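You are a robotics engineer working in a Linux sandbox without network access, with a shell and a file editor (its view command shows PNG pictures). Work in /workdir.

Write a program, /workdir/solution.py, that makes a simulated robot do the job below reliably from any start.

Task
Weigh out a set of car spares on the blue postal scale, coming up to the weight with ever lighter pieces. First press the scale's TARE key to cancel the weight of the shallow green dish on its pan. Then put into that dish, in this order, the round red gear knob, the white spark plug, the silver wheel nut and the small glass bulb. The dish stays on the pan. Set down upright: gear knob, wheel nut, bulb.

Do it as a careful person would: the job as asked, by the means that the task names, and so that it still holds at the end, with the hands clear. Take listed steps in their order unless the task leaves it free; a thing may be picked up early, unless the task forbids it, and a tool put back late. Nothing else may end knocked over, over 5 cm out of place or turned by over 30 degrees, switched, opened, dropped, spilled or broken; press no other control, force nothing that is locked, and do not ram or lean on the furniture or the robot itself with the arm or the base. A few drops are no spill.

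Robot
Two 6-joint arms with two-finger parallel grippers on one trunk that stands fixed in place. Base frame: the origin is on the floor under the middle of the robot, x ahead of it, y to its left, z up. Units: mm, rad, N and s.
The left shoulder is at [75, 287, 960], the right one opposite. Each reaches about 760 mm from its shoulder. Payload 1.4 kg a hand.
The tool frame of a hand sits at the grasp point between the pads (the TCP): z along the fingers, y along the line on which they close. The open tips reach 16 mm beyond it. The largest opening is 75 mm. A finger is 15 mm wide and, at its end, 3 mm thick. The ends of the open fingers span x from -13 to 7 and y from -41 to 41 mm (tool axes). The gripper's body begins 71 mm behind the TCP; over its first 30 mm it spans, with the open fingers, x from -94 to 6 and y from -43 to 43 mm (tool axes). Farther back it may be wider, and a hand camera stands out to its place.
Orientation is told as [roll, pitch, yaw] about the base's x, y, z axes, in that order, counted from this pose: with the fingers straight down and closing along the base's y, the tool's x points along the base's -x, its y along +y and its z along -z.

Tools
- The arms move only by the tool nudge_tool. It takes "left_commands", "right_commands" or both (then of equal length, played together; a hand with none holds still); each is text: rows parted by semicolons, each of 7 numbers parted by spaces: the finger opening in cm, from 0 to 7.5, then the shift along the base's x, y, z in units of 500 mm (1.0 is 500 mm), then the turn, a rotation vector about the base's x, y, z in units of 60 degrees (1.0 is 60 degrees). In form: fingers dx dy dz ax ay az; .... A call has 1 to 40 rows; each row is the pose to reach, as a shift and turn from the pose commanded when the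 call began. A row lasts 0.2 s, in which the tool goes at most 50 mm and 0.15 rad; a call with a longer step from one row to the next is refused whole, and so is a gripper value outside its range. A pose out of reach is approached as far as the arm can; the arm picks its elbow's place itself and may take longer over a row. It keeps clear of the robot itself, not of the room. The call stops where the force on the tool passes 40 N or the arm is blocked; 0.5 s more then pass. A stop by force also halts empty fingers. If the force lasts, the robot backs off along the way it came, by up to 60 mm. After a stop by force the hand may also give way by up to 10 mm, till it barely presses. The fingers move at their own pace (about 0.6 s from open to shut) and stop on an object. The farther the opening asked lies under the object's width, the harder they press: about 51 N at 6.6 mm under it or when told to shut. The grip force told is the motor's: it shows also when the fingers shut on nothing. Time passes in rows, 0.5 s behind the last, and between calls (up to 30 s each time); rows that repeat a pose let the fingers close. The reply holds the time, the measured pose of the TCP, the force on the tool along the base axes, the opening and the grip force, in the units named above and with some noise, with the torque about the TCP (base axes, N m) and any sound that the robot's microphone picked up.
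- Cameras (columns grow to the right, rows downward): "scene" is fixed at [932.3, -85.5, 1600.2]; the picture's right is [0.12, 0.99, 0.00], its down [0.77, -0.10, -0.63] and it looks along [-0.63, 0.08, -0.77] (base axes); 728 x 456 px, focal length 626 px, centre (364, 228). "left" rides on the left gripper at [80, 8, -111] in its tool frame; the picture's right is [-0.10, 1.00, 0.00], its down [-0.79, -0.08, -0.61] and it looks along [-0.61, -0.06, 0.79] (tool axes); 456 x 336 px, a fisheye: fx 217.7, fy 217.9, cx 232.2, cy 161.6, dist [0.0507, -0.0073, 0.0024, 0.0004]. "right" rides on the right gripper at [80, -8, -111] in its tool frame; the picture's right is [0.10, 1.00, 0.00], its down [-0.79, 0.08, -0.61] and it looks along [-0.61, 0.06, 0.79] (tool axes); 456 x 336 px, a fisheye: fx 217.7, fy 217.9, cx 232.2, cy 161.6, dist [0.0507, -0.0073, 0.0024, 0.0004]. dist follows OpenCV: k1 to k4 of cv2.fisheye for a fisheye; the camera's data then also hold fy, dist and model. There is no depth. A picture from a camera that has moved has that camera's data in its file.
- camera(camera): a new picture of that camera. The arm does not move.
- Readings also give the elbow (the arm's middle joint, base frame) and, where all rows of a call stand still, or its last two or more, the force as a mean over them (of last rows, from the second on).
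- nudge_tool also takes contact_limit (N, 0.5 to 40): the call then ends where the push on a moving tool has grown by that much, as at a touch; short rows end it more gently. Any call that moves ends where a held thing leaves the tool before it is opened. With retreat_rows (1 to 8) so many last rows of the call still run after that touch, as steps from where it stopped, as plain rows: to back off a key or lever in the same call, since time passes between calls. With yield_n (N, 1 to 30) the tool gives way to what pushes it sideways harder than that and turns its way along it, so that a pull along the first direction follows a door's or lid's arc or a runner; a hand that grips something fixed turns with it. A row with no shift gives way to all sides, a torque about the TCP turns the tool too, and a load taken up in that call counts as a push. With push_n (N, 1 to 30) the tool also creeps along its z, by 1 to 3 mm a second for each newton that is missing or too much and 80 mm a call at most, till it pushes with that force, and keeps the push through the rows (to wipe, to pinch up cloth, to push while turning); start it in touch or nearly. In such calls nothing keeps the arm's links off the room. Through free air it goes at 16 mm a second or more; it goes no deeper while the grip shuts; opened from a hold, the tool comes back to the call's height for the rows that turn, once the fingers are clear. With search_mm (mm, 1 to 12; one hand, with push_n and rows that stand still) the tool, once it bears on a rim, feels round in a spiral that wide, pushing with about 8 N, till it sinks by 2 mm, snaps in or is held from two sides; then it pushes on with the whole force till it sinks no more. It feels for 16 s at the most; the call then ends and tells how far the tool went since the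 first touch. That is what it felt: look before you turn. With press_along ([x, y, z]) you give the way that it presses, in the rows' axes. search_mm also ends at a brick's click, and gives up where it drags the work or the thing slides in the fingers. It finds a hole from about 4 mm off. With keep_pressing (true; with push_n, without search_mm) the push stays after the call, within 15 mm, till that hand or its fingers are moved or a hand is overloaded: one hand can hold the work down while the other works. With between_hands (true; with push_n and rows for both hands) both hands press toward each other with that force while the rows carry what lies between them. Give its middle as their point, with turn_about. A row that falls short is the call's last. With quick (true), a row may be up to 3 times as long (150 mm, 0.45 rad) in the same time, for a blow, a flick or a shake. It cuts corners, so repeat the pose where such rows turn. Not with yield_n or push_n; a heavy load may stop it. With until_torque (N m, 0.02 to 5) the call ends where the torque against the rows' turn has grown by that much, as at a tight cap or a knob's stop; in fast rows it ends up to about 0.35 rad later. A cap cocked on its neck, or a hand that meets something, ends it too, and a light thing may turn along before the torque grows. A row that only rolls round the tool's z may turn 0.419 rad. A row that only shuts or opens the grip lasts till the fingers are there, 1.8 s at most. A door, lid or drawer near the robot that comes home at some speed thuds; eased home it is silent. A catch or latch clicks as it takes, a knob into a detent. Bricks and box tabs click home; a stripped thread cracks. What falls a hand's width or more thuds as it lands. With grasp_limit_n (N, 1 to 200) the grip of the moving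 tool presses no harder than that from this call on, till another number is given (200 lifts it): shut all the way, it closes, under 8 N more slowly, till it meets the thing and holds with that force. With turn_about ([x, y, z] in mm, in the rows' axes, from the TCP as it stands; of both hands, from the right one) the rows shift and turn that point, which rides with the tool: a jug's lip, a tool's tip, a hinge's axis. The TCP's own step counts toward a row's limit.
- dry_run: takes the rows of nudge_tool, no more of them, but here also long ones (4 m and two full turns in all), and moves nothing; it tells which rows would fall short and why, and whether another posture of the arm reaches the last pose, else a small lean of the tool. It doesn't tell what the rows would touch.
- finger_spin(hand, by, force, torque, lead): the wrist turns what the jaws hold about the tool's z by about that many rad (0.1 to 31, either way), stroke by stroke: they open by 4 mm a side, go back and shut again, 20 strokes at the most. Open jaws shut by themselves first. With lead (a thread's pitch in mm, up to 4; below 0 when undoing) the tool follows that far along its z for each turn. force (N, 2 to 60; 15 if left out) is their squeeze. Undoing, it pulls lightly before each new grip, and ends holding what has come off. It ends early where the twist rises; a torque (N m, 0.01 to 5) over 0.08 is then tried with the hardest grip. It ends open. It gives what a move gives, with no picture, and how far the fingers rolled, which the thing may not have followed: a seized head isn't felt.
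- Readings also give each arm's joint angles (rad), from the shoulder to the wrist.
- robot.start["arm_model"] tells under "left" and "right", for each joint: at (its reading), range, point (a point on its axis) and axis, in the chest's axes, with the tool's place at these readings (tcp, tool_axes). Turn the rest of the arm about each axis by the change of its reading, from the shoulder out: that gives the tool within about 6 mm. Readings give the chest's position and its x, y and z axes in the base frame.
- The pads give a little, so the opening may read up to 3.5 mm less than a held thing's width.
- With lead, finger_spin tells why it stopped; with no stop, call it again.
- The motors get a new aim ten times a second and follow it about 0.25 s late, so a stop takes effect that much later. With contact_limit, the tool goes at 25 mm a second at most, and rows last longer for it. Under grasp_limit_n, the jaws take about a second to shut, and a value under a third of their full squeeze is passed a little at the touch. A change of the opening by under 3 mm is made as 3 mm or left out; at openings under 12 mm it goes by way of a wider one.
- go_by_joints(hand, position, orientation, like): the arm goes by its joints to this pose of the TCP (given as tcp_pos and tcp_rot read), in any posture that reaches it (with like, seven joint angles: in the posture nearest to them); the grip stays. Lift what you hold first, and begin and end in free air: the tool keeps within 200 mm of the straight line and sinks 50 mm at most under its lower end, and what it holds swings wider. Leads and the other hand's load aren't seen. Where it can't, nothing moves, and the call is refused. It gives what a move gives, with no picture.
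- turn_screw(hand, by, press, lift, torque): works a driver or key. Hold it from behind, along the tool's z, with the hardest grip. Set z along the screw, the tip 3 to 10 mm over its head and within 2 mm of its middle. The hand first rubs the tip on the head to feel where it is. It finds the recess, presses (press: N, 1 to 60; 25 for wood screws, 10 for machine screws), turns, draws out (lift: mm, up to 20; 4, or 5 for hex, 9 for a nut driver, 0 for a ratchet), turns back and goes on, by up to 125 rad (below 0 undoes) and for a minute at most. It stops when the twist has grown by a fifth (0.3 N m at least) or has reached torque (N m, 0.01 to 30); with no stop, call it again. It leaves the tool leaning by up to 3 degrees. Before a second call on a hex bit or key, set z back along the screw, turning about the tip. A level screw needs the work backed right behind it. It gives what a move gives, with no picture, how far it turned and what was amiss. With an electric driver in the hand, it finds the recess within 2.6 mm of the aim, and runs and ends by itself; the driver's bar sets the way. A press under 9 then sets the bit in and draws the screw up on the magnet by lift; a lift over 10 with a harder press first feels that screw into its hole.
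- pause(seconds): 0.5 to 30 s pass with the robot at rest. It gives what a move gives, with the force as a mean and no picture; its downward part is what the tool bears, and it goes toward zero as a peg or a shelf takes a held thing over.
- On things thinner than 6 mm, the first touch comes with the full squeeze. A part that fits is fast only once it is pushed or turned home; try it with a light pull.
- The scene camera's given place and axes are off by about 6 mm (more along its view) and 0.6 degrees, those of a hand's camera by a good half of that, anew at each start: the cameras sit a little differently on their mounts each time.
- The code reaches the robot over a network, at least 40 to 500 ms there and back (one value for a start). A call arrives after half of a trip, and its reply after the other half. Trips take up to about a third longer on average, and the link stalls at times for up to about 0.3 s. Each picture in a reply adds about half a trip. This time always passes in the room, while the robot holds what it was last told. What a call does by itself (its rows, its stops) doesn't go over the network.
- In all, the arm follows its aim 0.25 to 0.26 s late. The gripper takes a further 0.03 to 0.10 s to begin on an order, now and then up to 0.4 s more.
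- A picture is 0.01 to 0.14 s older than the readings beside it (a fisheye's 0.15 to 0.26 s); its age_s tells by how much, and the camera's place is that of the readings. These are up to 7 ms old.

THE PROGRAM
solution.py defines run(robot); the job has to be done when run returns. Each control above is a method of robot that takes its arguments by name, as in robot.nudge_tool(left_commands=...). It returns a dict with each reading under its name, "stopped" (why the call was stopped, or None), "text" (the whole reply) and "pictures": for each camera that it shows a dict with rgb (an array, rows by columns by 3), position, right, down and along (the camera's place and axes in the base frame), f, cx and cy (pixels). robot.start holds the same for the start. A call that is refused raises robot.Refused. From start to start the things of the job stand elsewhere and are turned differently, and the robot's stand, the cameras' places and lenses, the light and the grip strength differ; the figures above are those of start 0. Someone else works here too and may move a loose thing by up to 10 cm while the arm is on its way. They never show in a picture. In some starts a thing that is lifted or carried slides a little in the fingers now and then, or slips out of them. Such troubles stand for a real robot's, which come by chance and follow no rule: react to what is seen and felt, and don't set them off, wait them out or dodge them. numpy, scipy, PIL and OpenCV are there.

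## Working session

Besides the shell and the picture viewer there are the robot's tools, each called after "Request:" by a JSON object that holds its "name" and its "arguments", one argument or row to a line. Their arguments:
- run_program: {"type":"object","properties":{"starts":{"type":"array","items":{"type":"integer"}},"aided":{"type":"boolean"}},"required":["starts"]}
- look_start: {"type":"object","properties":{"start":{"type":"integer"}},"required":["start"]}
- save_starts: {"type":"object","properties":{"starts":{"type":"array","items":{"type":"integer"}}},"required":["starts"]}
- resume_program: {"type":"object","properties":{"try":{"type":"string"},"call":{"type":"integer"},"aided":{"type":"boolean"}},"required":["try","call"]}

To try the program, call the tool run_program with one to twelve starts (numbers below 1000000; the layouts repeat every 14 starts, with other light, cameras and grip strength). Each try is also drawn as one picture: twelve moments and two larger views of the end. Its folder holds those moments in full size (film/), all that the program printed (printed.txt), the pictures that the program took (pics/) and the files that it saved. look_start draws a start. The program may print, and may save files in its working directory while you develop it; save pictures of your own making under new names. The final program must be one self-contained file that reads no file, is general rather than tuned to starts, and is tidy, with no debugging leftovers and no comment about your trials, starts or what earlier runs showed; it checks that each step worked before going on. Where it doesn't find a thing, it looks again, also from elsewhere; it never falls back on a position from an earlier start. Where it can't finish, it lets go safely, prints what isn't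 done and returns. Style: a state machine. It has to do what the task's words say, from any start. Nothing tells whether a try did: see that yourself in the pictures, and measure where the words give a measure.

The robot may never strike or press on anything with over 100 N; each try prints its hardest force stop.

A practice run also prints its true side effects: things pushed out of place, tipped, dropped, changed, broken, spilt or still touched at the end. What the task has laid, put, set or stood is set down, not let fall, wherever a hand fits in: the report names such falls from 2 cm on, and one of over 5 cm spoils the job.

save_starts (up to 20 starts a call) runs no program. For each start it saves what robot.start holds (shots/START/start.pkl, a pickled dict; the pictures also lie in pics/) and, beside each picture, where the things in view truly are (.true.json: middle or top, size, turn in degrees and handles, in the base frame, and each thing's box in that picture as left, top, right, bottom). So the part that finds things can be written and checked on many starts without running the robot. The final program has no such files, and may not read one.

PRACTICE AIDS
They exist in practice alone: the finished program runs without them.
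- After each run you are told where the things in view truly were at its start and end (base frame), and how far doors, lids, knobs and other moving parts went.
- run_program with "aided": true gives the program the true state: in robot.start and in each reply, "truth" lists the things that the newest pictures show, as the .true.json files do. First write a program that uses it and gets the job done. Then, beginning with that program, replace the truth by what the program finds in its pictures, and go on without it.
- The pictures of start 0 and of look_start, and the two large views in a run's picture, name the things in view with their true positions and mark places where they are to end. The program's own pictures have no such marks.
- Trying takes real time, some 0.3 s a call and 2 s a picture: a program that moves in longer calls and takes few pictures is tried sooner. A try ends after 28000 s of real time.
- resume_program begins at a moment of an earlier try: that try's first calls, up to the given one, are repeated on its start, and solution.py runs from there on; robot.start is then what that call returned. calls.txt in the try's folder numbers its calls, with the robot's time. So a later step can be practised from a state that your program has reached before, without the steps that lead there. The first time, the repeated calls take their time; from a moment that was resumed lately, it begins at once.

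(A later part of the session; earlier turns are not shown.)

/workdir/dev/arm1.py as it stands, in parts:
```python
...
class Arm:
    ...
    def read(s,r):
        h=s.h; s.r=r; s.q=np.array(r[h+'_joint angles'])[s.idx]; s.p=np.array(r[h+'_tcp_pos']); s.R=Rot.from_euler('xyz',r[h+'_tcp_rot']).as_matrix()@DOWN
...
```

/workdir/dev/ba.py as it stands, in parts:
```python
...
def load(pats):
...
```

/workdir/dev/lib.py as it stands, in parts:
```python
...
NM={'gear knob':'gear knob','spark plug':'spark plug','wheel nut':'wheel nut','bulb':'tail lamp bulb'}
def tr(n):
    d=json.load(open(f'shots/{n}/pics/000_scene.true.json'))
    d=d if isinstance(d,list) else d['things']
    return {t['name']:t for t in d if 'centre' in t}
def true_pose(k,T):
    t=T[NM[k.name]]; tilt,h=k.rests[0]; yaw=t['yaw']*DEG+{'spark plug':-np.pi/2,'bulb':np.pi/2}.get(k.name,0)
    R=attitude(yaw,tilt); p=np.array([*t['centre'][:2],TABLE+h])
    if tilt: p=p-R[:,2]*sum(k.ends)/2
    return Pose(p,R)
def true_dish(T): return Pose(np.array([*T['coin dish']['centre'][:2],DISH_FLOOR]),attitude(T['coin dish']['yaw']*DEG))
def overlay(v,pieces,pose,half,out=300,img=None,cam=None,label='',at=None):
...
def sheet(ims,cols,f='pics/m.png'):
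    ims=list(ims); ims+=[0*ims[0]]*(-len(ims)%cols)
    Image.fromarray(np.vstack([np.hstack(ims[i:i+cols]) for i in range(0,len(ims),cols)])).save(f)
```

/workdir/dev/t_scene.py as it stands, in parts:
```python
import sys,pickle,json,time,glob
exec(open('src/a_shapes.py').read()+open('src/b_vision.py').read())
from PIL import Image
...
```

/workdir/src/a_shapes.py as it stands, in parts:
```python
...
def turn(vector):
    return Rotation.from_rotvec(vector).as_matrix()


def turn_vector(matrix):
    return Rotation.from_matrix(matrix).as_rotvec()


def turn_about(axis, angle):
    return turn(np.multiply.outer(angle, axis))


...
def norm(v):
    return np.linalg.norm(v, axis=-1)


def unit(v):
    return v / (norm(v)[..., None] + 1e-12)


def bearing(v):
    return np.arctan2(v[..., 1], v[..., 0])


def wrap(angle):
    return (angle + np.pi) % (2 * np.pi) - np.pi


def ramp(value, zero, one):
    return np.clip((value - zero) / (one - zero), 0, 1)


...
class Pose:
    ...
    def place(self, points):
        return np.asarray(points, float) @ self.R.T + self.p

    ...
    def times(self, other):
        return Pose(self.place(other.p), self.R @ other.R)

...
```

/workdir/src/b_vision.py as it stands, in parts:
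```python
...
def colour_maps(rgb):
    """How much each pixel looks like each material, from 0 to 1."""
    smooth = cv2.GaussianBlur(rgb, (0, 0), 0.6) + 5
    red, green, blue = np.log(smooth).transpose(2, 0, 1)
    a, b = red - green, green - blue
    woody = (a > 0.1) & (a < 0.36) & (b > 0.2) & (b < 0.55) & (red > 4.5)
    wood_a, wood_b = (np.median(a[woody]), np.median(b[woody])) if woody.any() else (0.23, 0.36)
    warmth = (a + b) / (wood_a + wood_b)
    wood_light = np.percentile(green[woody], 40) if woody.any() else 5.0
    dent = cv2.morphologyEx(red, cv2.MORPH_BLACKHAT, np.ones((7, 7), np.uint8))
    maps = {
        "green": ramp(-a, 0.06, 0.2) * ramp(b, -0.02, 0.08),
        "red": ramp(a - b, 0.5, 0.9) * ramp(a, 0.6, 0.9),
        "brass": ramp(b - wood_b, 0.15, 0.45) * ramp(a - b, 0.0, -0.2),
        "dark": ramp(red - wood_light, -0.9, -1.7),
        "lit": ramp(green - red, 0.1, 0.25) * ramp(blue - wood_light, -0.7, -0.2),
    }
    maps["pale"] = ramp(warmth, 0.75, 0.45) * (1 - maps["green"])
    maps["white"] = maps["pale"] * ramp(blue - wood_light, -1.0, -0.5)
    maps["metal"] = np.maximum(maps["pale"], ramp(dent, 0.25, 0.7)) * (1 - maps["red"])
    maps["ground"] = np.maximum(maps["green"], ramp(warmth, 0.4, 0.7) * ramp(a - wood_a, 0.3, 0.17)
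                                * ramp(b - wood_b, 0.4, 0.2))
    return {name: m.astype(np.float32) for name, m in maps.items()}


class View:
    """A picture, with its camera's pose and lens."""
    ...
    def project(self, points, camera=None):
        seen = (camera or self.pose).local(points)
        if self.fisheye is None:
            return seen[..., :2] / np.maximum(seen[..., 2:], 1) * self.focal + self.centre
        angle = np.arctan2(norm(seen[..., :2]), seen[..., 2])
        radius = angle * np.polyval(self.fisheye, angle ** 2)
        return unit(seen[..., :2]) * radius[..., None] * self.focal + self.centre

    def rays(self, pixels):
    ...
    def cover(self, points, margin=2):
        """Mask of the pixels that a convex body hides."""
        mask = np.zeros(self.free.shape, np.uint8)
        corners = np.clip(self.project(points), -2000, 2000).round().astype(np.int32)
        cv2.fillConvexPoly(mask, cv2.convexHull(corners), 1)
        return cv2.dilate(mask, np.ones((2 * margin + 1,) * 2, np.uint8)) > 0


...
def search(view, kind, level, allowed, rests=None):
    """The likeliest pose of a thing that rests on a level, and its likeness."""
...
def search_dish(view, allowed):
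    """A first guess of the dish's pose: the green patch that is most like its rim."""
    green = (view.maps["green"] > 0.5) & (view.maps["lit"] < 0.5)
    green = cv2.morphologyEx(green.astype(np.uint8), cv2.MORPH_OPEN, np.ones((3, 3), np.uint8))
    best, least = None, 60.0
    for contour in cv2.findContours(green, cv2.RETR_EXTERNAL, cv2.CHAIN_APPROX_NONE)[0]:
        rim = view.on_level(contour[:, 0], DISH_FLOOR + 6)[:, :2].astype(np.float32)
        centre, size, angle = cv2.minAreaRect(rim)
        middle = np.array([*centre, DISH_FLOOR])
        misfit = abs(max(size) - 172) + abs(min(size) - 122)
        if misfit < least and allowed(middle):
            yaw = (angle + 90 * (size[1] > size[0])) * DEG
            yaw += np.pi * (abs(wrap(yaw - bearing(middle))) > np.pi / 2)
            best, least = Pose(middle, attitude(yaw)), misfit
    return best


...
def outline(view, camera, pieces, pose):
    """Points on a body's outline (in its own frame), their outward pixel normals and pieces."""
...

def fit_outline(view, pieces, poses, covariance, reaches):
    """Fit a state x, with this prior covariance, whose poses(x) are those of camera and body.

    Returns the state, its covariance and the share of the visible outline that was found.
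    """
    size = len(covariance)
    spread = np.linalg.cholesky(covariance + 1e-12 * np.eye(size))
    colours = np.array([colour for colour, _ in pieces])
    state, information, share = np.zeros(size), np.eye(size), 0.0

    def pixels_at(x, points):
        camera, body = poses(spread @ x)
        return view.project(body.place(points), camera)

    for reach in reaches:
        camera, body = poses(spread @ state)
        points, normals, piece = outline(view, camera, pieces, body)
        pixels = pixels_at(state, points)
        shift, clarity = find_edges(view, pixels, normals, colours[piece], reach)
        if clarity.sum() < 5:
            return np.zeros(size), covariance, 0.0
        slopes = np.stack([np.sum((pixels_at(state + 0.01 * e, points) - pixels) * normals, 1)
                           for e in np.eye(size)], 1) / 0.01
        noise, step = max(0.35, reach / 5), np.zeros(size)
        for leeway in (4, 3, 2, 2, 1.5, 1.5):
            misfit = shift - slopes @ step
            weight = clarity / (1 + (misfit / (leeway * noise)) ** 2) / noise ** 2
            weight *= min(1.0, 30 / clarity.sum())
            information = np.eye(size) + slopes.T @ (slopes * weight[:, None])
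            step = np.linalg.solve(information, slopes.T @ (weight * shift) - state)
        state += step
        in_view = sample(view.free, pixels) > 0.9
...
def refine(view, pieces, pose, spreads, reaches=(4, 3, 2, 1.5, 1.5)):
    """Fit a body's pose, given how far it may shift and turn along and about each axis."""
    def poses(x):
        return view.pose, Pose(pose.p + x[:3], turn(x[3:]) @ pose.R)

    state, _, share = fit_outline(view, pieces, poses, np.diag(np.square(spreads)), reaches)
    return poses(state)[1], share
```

View /workdir/pics/m.png

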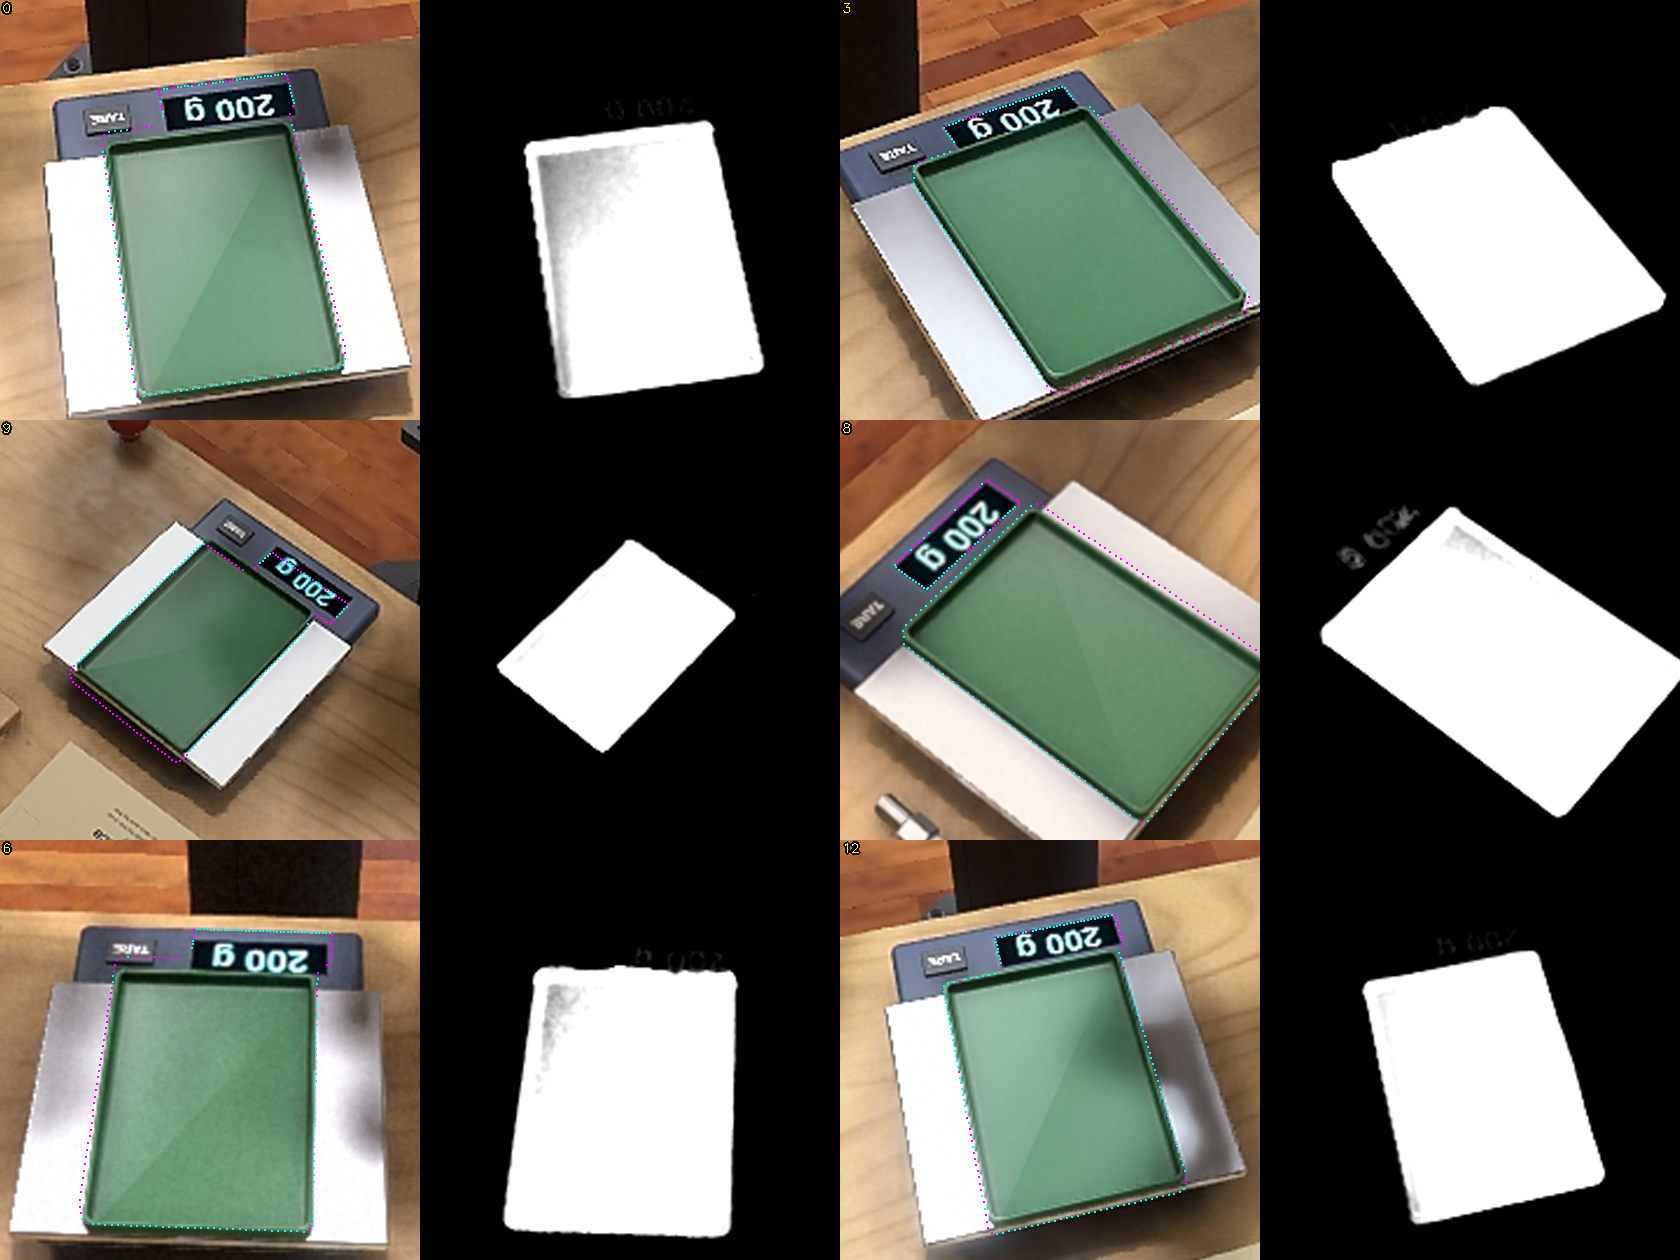

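```bash
cd /workdir; python3 - <<'E'
s=open('src/b_vision.py').read()
s=s.replace('''"lit": ramp(green - red, 0.1, 0.25) * ramp(blue - wood_light, -0.7, -0.2),''','''"lit": ramp(blue - red, 0.08, 0.2) * ramp(green - wood_light, -0.5, -0.1),''')
s=s.replace('''    green = (view.maps["green"] > 0.5) & (view.maps["lit"] < 0.5)
    green = cv2.morphologyEx(green.astype(np.uint8), cv2.MORPH_OPEN, np.ones((3, 3), np.uint8))
''','''    green = cv2.morphologyEx((view.maps["green"] > 0.5).astype(np.uint8), cv2.MORPH_OPEN,
                             np.ones((5, 5), np.uint8))
''')
open('src/b_vision.py','w').write(s)
E
cat > dev/t1.py <<'E'
exec(open('dev/lib.py').read())
for n in range(20):
    st=pickle.load(open(f'shots/{n}/start.pkl','rb')); T=tr(n)
    v=View(st['pictures']['scene']); D=search_dish(v,lambda p:200<p[0]<800 and abs(p[1])<500)
    D,sh=refine(v,[DISH],D,[20,20,20,1e-4,1e-4,.1],(6,4,4,3,2,2,1.5)); e=D.p-true_dish(T).p
    print(n,e,(e@v.pose.R),'%.2f'%sh,'dist %.0f f %.0f'%(norm(D.p-v.pose.p),v.focal[0]))
E
python3 dev/t1.py
```

```text
0 [-18.6   7.9 -16.4] [ 5.6 -4.6 24.9] 0.66 dist 908 f 626
1 [-0.2  3.4 -6.7] [3.4 4.3 5.2] 0.71 dist 758 f 584
2 [-7.1 -1.6 -2. ] [ 0.5 -3.7  6.6] 0.85 dist 811 f 599
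3 [ -2.   14.4 -11.1] [12.7  3.6 12.6] 0.78 dist 787 f 585
4 [ 2.1 -2.  -3.2] [-2.4  3.3  1.5] 0.70 dist 899 f 626
5 [ -6.6  -2.2 -12.1] [-0.2  0.9 13.9] 0.87 dist 846 f 570
6 [-13.4  -5.5 -16.2] [-4.   2.  21.3] 0.78 dist 839 f 622
7 [-5.5  0.6 -9.9] [ 1.2  3.5 10.8] 0.68 dist 781 f 579
8 [-10.3  17.1 -18.2] [ 4.6 -4.5 26.2] 0.99 dist 842 f 626
9 [-18.9 -11.4 -13.4] [ 4.7 -9.6 23.5] 0.77 dist 1249 f 626
10 [-13.6   7.3 -22.9] [-4.4  7.5 26.2] 0.72 dist 824 f 626
11 [ 4.5  1.3 -2.4] [ 1.9  4.8 -0.4] 0.86 dist 859 f 563
12 [  3.9  -8.  -12.8] [-8.9  7.9 10.1] 0.82 dist 834 f 546
13 [-24.7  18.5 -18.2] [ 0.7 -8.7 34.7] 0.84 dist 914 f 580
14 [-23.2   7.7 -25.3] [-12.    4.3  32.9] 0.86 dist 1255 f 626
15 [-4.7  1.7 -8.6] [-0.3  3.4  9.3] 0.72 dist 750 f 626
16 [ 5.1 -1.7 -3.2] [-4.5  4.3 -0.7] 0.69 dist 774 f 626
17 [ -2.3   0.1 -17.4] [-0.2  8.  15.7] 0.84 dist 841 f 530
18 [-24.7  -3.  -20.4] [ 9.2 -2.2 30.8] 0.84 dist 908 f 592
19 [-3.8  3.9 -5.9] [5.2 2.8 5.5] 0.78 dist 802 f 586
```

```bash
cd /workdir; python3 - <<'E'
s=open('src/b_vision.py').read()
s=s.replace('''def fit_outline(view, pieces, poses, covariance, reaches):
    """Fit a state x, with this prior covariance, whose poses(x) are those of camera and body.

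    Returns the state, its covariance and the share of the visible outline that was found.
    """''','''def fit_outline(view, pieces, poses, covariance, reaches, guess=None):
    """Fit a state x, with this prior covariance, whose poses(x) are those of camera and body.

    The fit begins where the view shows the guessed pose. Returns the state, its covariance
    and the share of the visible outline that was found.
    """''')
s=s.replace('''    for reach in reaches:
        camera, body''','''    def pixel_slopes(points):
        return np.stack([pixels_at(state + 0.01 * e, points) - pixels_at(state, points)
                         for e in np.eye(size)], -1) / 0.01

    corners = np.vstack([points[::len(points) // 6] for _, points in pieces])
    for _ in range(3 if guess else 0):
        slopes = pixel_slopes(corners).reshape(-1, size) / 4
        misfit = (view.project(guess.place(corners)) - pixels_at(state, corners)).ravel() / 4
        state += np.linalg.solve(np.eye(size) + slopes.T @ slopes, slopes.T @ misfit - state)

    for reach in reaches:
        camera, body''')
s=s.replace('''        slopes = np.stack([np.sum((pixels_at(state + 0.01 * e, points) - pixels) * normals, 1)
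                           for e in np.eye(size)], 1) / 0.01
''','''        slopes = np.einsum("nk,nks->ns", normals, pixel_slopes(points))
''')
s+='''

def find_fingertip(view, point):
    """The pixel at which a dark finger ends against a light ground near this point, or None."""
    corner = view.project(point).astype(int) - 16
    patch = view.rgb[corner[1]:corner[1] + 34, corner[0]:corner[0] + 32].max(2)
    patch = cv2.resize(patch, None, fx=4, fy=4, interpolation=cv2.INTER_CUBIC)
    dark, light = np.percentile(patch[-12:], 12), np.median(patch[:80])
    _, labels = cv2.connectedComponents((patch < (dark + light) / 2).astype(np.uint8))
    finger = np.bincount(labels[-1], labels[-1] > 0).argmax()
    rows, columns = np.nonzero(labels == finger)
    end, neck = rows < rows.min() + 8, rows < rows.min() + 24
    if not finger or light - dark < 50 or rows.min() < 8 or not 14 < np.ptp(columns[neck]) < 48:
        return None
    return corner + np.array([columns[end].mean(), rows.min() - 0.5]) / 4 - 0.375
'''
open('src/b_vision.py','w').write(s)
E
cat > src/c_arm.py <<'E'


# ---------------------------------------------------------------- the arms

OPEN = 75.0
JOINTS = [0, 1, 3, 4, 5, 6]
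JOINT_PLAY = np.array([4, 14, 9, 6, 5, 6]) / 1000   # by which friction makes a joint trail
# Sections of a finger: tool z, tool x of its back edge, thickness. Its front edge is at x = 6.
FINGER = np.array([(15.5, -2, 3), (12, -9, 3), (6, -12, 4.5), (-3, -18, 6), (-16, -28, 10),
                   (-30, -39, 16), (-45, -52, 22), (-60, -70, 25)])
# Spheres (x, y, z, radius) round the gripper's body, the wrist, and the camera on its stalk.
HAND_BODY = np.array([(x, y, -85, 24) for x in (-14, -76) for y in (-45, 0, 45)]
                     + [(-44, 0, -135, 42), (-44, 0, -190, 55), (20, 0, -125, 16),
                        (55, 0, -125, 16), (92, 0, -117, 26)], float)


def finger_points(opening, side):
    return np.array([(x, side * (opening / 2 + out), z) for z, back, thick in FINGER
                     for x in (back, 6) for out in (0, thick)])


def hand_spheres(opening):
    fingers = [(x, side * (opening + thick) / 2, z, thick / 2) for z, back, thick in FINGER
               for x in (back + thick / 3, 6 - thick / 3) for side in (-1, 1)]
    return np.vstack([fingers, HAND_BODY])


class Hindered(Exception):
    """A step did not go as planned."""


class Arm:
    """One arm: its kinematics, its moves and its camera.

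    Poses given to it and told by it are true ones. It learns from pictures of things at
    known places by how much its readings are off.
    """

    def __init__(self, robot, side):
        self.robot, self.side = robot, side
        start, model = robot.start, robot.start["arm_model"][side]
        chest = Pose(np.array(start["chest position"]), np.array(start["chest axes"]).T)
        self.home = np.array(model["at"])[JOINTS]
        self.low, self.high = np.array(model["range"])[JOINTS].T
        self.pivots = chest.place(np.array(model["point"])[JOINTS])
        self.axes = unit(np.array(model["axis"])[JOINTS] @ chest.R.T)
        self.home_tool = chest.times(Pose(np.array(model["tcp"]), np.array(model["tool_axes"]).T))
        self.take(start)
        self.opening = OPEN
        self.lead = np.zeros(6)
        self.offset, self.twist = np.zeros(3), np.eye(3)
        self.doubt = np.diag(np.square([12, 12, 10, 4 * DEG, 4 * DEG, 4 * DEG, 1, 1, 1]))
        self.landmark, self.last_fix = None, self.read
        self.mount = self.read.inverse().times(View(start["pictures"][side]).pose)
        self.tip_rays = {-1: [], 1: []}

    def take(self, reply):
        side = self.side
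        self.q = np.array(reply[side + "_joint angles"])[JOINTS]
        self.width = reply[side + "_gripper_width"]
        self.read = Pose(np.array(reply[side + "_tcp_pos"]), Rotation.from_euler(
            "xyz", reply[side + "_tcp_rot"]).as_matrix() @ TOOL_DOWN)

    @property
    def pose(self):
        return Pose(self.read.p + self.offset, self.read.R @ self.twist)

    def outward(self, points):
        """The bearing of points from the shoulder."""
        return bearing(points - self.pivots[0])

    # -- kinematics, for many joint vectors at once

    def forward(self, q):
        """True tool positions and axes, and the Jacobians."""
        R, shift = np.tile(np.eye(3), (len(q), 1, 1)), np.zeros((len(q), 3))
        pivots, axes = [], []
        for pivot, axis, angle in zip(self.pivots, self.axes, (q - self.home).T):
            pivots.append(R @ pivot + shift)
            axes.append(R @ axis)
            R = R @ turn_about(axis, angle)
            shift = pivots[-1] - R @ pivot
        p = R @ self.home_tool.p + shift
        columns = np.concatenate([np.cross(axes, p - np.array(pivots)), axes], -1)
        return p + self.offset, R @ (self.home_tool.R @ self.twist), columns.transpose(1, 2, 0)

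    def inverse(self, p, R):
        """Joint vectors for these poses, and the room (rad) that each leaves to the limits."""
        q = np.tile(self.home, (len(p), 1))
        swing = self.outward(p - 100 * R[:, :, 2] - 44 * R[:, :, 0])
        heading = bearing(R[:, :, 1]) - np.pi / 2
        q[:, 0], q[:, 1:5], q[:, 5] = -swing, (0.9, 1.3, 0.4, np.pi / 2), wrap(heading - swing)
        weights = np.array([1, 1, 1, 200, 200, 200.0])
        miss, busy = np.zeros(len(p)), np.arange(len(p))
        for _ in range(16):
            at, axes, J = self.forward(q[busy])
            error = np.c_[p[busy] - at, turn_vector(R[busy] @ axes.transpose(0, 2, 1))] * weights
            miss[busy] = norm(error)
            Jt = J.transpose(0, 2, 1) * weights
            step = np.linalg.solve(Jt @ Jt.transpose(0, 2, 1) + 25 * np.eye(6),
                                   Jt @ error[..., None])[..., 0]
            step /= np.maximum(1, np.abs(step).max(1, keepdims=True) / 0.5)
            q[busy] = np.clip(q[busy] + step, self.low + [0, 0, 0.28, 0, 0, 0], self.high)
            busy = busy[(miss[busy] > 0.05) & (np.abs(step).max(1) > 1e-4)]
            if not len(busy):
                break
        room = np.minimum(q - self.low - [0, 0, 0.28, 0, 0, 0], self.high - q).min(1)
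        return q, np.where(miss < 0.5, room, -1.0)

    def joints_for(self, pose, room=0.02):
        q, left = self.inverse(pose.p[None], pose.R[None])
        return q[0] if left[0] >= room else None

    # -- moves

    def nudge(self, rows, **options):
        text = ";".join(" ".join(f"{value:.6f}" for value in [self.opening / 10, *row])
                        for row in rows)
        reply = self.robot.nudge_tool(**{self.side + "_commands": text}, **options)
        self.take(reply)
        return reply

    def follow(self, waypoints, pace=35.0, pressing=False):
        """Go through these joint vectors at so many mm a row, leading each joint by its play."""
        aims, at, lead = [self.q + self.lead], self.q, self.lead
        for q in waypoints:
            lead = np.where(np.abs(q - at) > 0.001, np.sign(q - at) * JOINT_PLAY, lead)
            p, R, _ = self.forward(np.linspace(aims[-1], q + lead, 9))
            turns = norm(turn_vector(R[1:] @ R[:-1].transpose(0, 2, 1)))
            count = int(8 * max(norm(np.diff(p, axis=0)).max() / pace, turns.max() / 0.13)) + 1
            aims += list(np.linspace(aims[-1], q + lead, count + 1)[1:])
            at = q
        p, R, _ = self.forward(np.array(aims + aims[-1:]))
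        for first in range(0, len(p) - 1, 40):
            part = slice(first + 1, first + 41)
            reply = self.nudge(np.c_[(p[part] - p[first]) / 500,
                                     turn_vector(R[part] @ R[first].T) / (60 * DEG)])
            if reply["stopped"] or "out of reach" in reply["text"]:
                self.lead = np.zeros(6)
                raise Hindered(reply["stopped"] or f"the {self.side} arm fell short")
        self.lead = aims[-1] - self.q
        if not pressing:
            self.lead = np.clip(self.lead, -JOINT_PLAY, JOINT_PLAY)

    def move(self, pose, **options):
        q = self.joints_for(pose)
        if q is None:
            raise Hindered(f"a pose is out of the {self.side} arm's reach")
        self.follow([q], **options)

    def set_fingers(self, opening, force=None):
        self.opening = opening
        options = {} if force is None else {"grasp_limit_n": force}
        self.nudge(np.zeros((3, 6)), **options)

    # -- seeing

    def look(self):
        view = View(self.robot.camera(camera=self.side)["pictures"][self.side])
        view.pose = self.mount
        if self.width > OPEN - 2:
            self.calibrate_mount(view)
            view.pose = self.mount
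        for side in (-1, 1):
            finger = finger_points(self.width, side)
            for first in range(0, len(finger) - 4, 4):
                view.free[view.cover(finger[first:first + 8])] = 0
        view.free[int(view.project([0, 0, -52])[1]):] = 0
        view.pose = self.pose.times(self.mount)
        return view

    def calibrate_mount(self, view):
        """Shift the camera on its mount so that it sees the open fingertips where they are."""
        tips = {side: np.array([5.2, side * 39.2, 16]) for side in (-1, 1)}
        weight, pull = np.eye(3) * 0.01, self.mount.p * 0.01
        for side, tip in tips.items():
            pixel = find_fingertip(view, tip)
            if pixel is not None and norm(pixel - view.project(tip)) < 13:
                self.tip_rays[side].append(view.rays(pixel))
            if self.tip_rays[side]:
                ray = unit(np.median(self.tip_rays[side], 0))
                across = np.eye(3) - np.outer(ray, ray)
                weight, pull = weight + across, pull + across @ tip
        self.mount = Pose(np.linalg.solve(weight, pull), self.mount.R)

    def fix(self, view, pieces, known, spreads, guess, reaches):
        """Correct the hand's pose, and a body's place and yaw, by the body's outline.

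        The spreads tell how well the body's place (mm) and yaw are known beforehand.
        Returns the body's pose, or None if the picture does not bear it out.
        """
        way = norm(self.read.p - self.last_fix.p) + 120 * norm(
            turn_vector(self.read.R @ self.last_fix.R.T))
        doubt = self.doubt + np.diag(np.square(
            [0.6 + 0.025 * way] * 3 + [(0.1 + 0.004 * way) * DEG] * 3 + [0.1, 0.1, 0.001]))
        if self.landmark is not known:
            doubt[6:], doubt[:, 6:] = 0, 0
            doubt[6:, 6:] = np.diag(np.square([spreads[0], spreads[0], spreads[1]]))
        hand = self.pose

        def poses(x):
            return (Pose(hand.p + x[:3], hand.R @ turn(x[3:6])).times(self.mount),
                    Pose(known.p + [x[6], x[7], 0], turn_about(UP, x[8]) @ known.R))

        state, doubt, share = fit_outline(view, pieces, poses, doubt, reaches, guess)
        if share < 0.4:
            return None
        self.offset, self.twist = self.offset + state[:3], self.twist @ turn(state[3:6])
        view.pose, self.landmark = poses(state)
        self.doubt, self.last_fix = doubt, self.read
        return self.landmark
E
cat > dev/t2.py <<'E'
exec(open('dev/lib.py').read())
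class Rb:
    def camera(s,camera): return s.reply
def green_guess(v,D):
    from scipy.spatial.transform import Rotation as Rt
    exp=v.cover(D.place(DISH[1]),0)&(v.free>0)
    n,lab=cv2.connectedComponents(cv2.dilate((v.maps['green']>.5).astype(np.uint8),np.ones((3,3),np.uint8)))
    near=cv2.dilate(exp.astype(np.uint8),np.ones((61,61),np.uint8))>0
    k=np.bincount(lab[near],lab[near]>0).argmax(); g=(lab==k)&(v.free>0)
    a,b=(unit(v.rays(np.argwhere(m)[:,::-1]).mean(0)) for m in (exp,g)); Q=turn(np.cross(a,b))
    return Pose(v.pose.p+Q@(D.p-v.pose.p),Q@D.R)
ims=[]
for run in sys.argv[1:]:
    log=pickle.load(open(f'runs/{run}/log.pkl','rb')); rb=Rb(); rb.start=log[0][3]; T={t['name']:t for t in rb.start['truth'] if 'centre' in t}
    arms={h:Arm(rb,h) for h in ('left','right')}; items=[]
    for k,h,c,r in log:
        if k=='cam':
            T=dict(T);T.update({t['name']:t for t in r['truth'] if 'centre' in t})
            if h!='scene': items.append((h,c,r,T))
    for h,A in arms.items():
        it=[i for i in items if i[0]==h]; D=true_dish(T); last=None
        for _,c,r,TT in [i for i in it if i[1]['tag'] in('coin dish','over')][:2]+it:
            A.take(c['r']); rb.reply=r; v=A.look(); tag=c['tag']; kk=[k for k in SPARES if NM[k.name]==tag]; sc=0
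            if kk:
                k=kk[0]; P0=true_pose(k,TT); P=P0 if last!=tag else P
                g,sc=search(v,k,TABLE,lambda p:norm(p[...,:2]-P0.p[:2])<45,k.rests[:1]); pieces=k.pieces
                if g is not None and not k.rests[0][0]: g=Pose(g.p,P.R)
                res=A.fix(v,pieces,P,(2,3*DEG),g,(6,4,3,1.5,1.5,1.5)) if g else None
                if res: P=res
            else:
                pieces=[DISH,DISPLAY]; P=D
                res=A.fix(v,pieces,D,(.5,.4*DEG),green_guess(v,D) if last is None else None,(16,12,8,5,3,1.5,1.5)); 
                if res: D=P=res
            last=tag
            if not kk or res or 1: print(run[4:],h[0],tag[-4:],'d=%3.0f'%norm(P.p-v.pose.p),'sc %.2f'%sc,'OK ' if res else 'BAD',A.offset,turn_vector(A.twist)/DEG,np.sqrt(np.diag(A.doubt))[2].round(1),[len(x) for x in A.tip_rays.values()])
            if kk: ims.append(overlay(v,pieces,P,218/norm(P.p-v.pose.p)*(58 if k is PLUG else 38),220,label=f'{len(ims)}'))
sheet(ims,8)
E
python3 dev/t2.py 004_start0 004_start7
```

```text
start0 l over d=438 sc 0.00 OK  [-4.2  9.3  8.5] [ 0.4  0.5 -2.2] 3.5 [1, 1]
start0 l dish d=247 sc 0.00 OK  [-3.4  5.6  0.4] [ 0.   0.8 -1.8] 0.6 [1, 1]
start0 l over d=439 sc 0.00 OK  [-3.6  9.6  9.2] [ 0.3  0.6 -2.1] 3.3 [2, 2]
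start0 l  key d=262 sc 0.00 OK  [-5.8  4.2 -3.6] [-0.9  0.7 -1.6] 0.6 [3, 2]
start0 l  key d=229 sc 0.00 OK  [-5.2  5.5 -3.2] [-0.5  0.3 -1.5] 0.5 [4, 2]
start0 l dish d=247 sc 0.00 OK  [-3.6  5.4  0.3] [-0.1  0.7 -1.8] 0.6 [4, 2]
start0 l dish d=218 sc 0.00 OK  [-5.6  6.5 -1.7] [ 0.   0.5 -1.8] 0.4 [4, 2]
start0 l dish d=228 sc 0.00 OK  [-4.7  6.4 -2. ] [-0.1  0.3 -1.9] 0.5 [5, 2]
start0 l dish d=283 sc 0.00 OK  [-6.   6.7  0.3] [ 0.1  0.4 -2. ] 0.8 [6, 2]
start0 l  nut d=247 sc 0.99 BAD [-6.   6.7  0.3] [ 0.1  0.4 -2. ] 0.8 [7, 3]
start0 l  nut d=256 sc 1.00 OK  [-22.3   0.7  36.4] [-0.6  2.3 -2.6] 2.5 [8, 4]
start0 l  nut d=240 sc 1.00 OK  [-27.9   1.   40.2] [-1.   2.6 -2.4] 1.6 [9, 5]
start0 l bulb d=245 sc 0.80 OK  [-4.1 -2.  14. ] [-0.8  3.8 -2.2] 1.6 [10, 6]
start0 l bulb d=209 sc 1.00 OK  [-7.1  2.2  7. ] [-1.   2.1 -1.4] 1.2 [11, 7]
start0 l bulb d=187 sc 1.00 OK  [-8.6  1.7  4.9] [-1.6  0.7 -1.3] 1.0 [12, 8]
start0 r over d=410 sc 0.00 OK  [-4.7 -4.3 17.4] [ 0.8 -1.7 -2.3] 3.7 [0, 0]
start0 r dish d=239 sc 0.00 OK  [-1.4  2.2  0.9] [ 0.2 -1.1 -2.8] 0.5 [0, 1]
start0 r over d=408 sc 0.00 OK  [-5.9 -5.3 12.3] [ 0.4 -1.5 -2.5] 3.6 [0, 1]
start0 r  key d=296 sc 0.00 OK  [0.3 1.7 3.9] [ 0.6 -0.2 -2.6] 1.4 [0, 1]
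start0 r  key d=263 sc 0.00 OK  [-2.2 -1.5  0.9] [ 0.4 -0.6 -2.3] 0.8 [0, 1]
start0 r dish d=239 sc 0.00 OK  [-1.4  2.3  1. ] [ 0.2 -1.  -2.8] 0.5 [0, 2]
start0 r dish d=210 sc 0.00 OK  [-0.8 -1.2 -1. ] [ 0.1 -1.5 -2.4] 0.4 [0, 2]
start0 r dish d=221 sc 0.00 OK  [-1.6  0.2  0.3] [ 0.2 -1.5 -2.6] 0.4 [0, 3]
start0 r dish d=273 sc 0.00 OK  [-5.  -1.9  2.8] [-0.1 -1.7 -2.7] 0.7 [1, 4]
start0 r knob d=212 sc 0.90 OK  [-3.9 -0.8  0. ] [-0.3 -2.4 -2.6] 0.5 [2, 4]
start0 r knob d=184 sc 0.89 OK  [-2.8 -2.5  0.6] [-0.6 -2.5 -2.5] 0.4 [3, 5]
start0 r knob d=165 sc 0.81 OK  [-2.1 -2.1  1.2] [-0.7 -2.4 -2.5] 0.3 [4, 6]
start0 r plug d=239 sc 1.00 OK  [-5.8 -1.   6.1] [-0.9 -2.4 -2.6] 1.2 [5, 6]
start0 r plug d=210 sc 1.00 OK  [-6.5  6.7  8.8] [-1.  -1.4 -2.4] 1.3 [6, 7]
start0 r plug d=189 sc 1.00 OK  [-7.8  4.1 10.1] [-1.7 -0.9 -2.3] 1.0 [7, 8]
start7 l over d=465 sc 0.00 OK  [-7.2 11.3  4.2] [-1.9 -4.6  4.4] 5.2 [1, 1]
start7 l dish d=240 sc 0.00 OK  [-0.1 -1.5  6.2] [-4.5 -4.5  4.4] 0.6 [2, 2]
start7 l over d=468 sc 0.00 OK  [-8.7 12.3  8.9] [-2.5 -4.7  4.5] 4.8 [3, 3]
start7 l  key d=270 sc 0.00 OK  [-1.2 -5.6  3. ] [-4.9 -4.6  4.8] 0.6 [4, 4]
start7 l  key d=241 sc 0.00 OK  [ -8.  -10.    5.9] [-4.6 -4.6  5.3] 0.5 [5, 4]
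start7 l dish d=240 sc 0.00 OK  [-0.2 -1.9  6.4] [-4.7 -4.4  4.6] 0.5 [6, 5]
start7 l dish d=218 sc 0.00 OK  [-8.1 -8.5  8.6] [-4.1 -4.8  5.1] 0.3 [7, 5]
start7 l dish d=214 sc 0.00 OK  [ 0.8 -3.1  7. ] [-4.8 -0.8  5.9] 0.4 [8, 6]
start7 l dish d=283 sc 0.00 OK  [-5.4 -9.  16.2] [-4.7 -2.2  6.3] 0.9 [9, 7]
start7 l  nut d=252 sc 1.00 BAD [-5.4 -9.  16.2] [-4.7 -2.2  6.3] 0.9 [9, 8]
start7 l  nut d=223 sc 1.00 BAD [-5.4 -9.  16.2] [-4.7 -2.2  6.3] 0.9 [9, 9]
start7 l  nut d=201 sc 1.00 BAD [-5.4 -9.  16.2] [-4.7 -2.2  6.3] 0.9 [9, 10]
start7 l bulb d=243 sc 0.85 OK  [-2.7 -8.8 10.2] [-4.8 -2.3  6.4] 1.3 [9, 11]
start7 l bulb d=209 sc 0.84 OK  [-0.8 -2.5  5.1] [-5.3 -1.7  6. ] 1.0 [10, 12]
start7 l bulb d=187 sc 0.95 OK  [-0.4 -3.7  5.6] [-5.8 -1.2  6. ] 0.7 [11, 13]
start7 r over d=428 sc 0.00 OK  [-14.4  -6.2  20.6] [3.3 3.2 3.7] 4.2 [1, 1]
start7 r dish d=249 sc 0.00 OK  [-9.3 -6.6 -3.5] [1.  3.9 2.9] 0.7 [1, 2]
start7 r over d=423 sc 0.00 OK  [-9.5 -7.  14.5] [2.4 3.5 3.2] 3.6 [2, 3]
start7 r  key d=304 sc 0.00 OK  [-2.2 -8.6  7.9] [1.9 5.2 3. ] 1.3 [2, 3]
start7 r  key d=273 sc 0.00 OK  [ -6.  -10.    2.6] [1.7 4.8 3.3] 1.1 [2, 3]
start7 r dish d=249 sc 0.00 OK  [-9.1 -6.3 -3.2] [1.1 4.1 2.9] 0.7 [2, 4]
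start7 r dish d=214 sc 0.00 OK  [ -4.5 -10.1  -7.5] [1.2 3.6 3.3] 0.5 [2, 4]
start7 r dish d=219 sc 0.00 OK  [ -3.1 -10.   -6.7] [1.5 2.5 3.1] 0.4 [3, 4]
start7 r dish d=275 sc 0.00 OK  [-6.2 -8.6 -6.1] [0.9 3.3 3.3] 0.7 [3, 4]
start7 r knob d=214 sc 0.93 OK  [-3.4 -6.4 -9.3] [0.7 3.1 3.4] 0.6 [4, 4]
start7 r knob d=183 sc 0.91 OK  [-2.1 -6.9 -8.8] [0.7 3.  3.5] 0.4 [5, 4]
start7 r knob d=166 sc 0.90 OK  [-1.2 -7.4 -7.4] [0.8 2.9 3.5] 0.3 [6, 4]
start7 r plug d=251 sc 1.00 OK  [-8.6  1.5  5.9] [0.7 2.4 3.3] 1.8 [7, 5]
start7 r plug d=218 sc 1.00 OK  [-8.5 -2.1  5.4] [-0.2  2.8  3.7] 1.5 [8, 6]
start7 r plug d=200 sc 1.00 OK  [-7.8 -0.9  6.2] [-0.5  3.1  3.6] 1.3 [9, 7]
```

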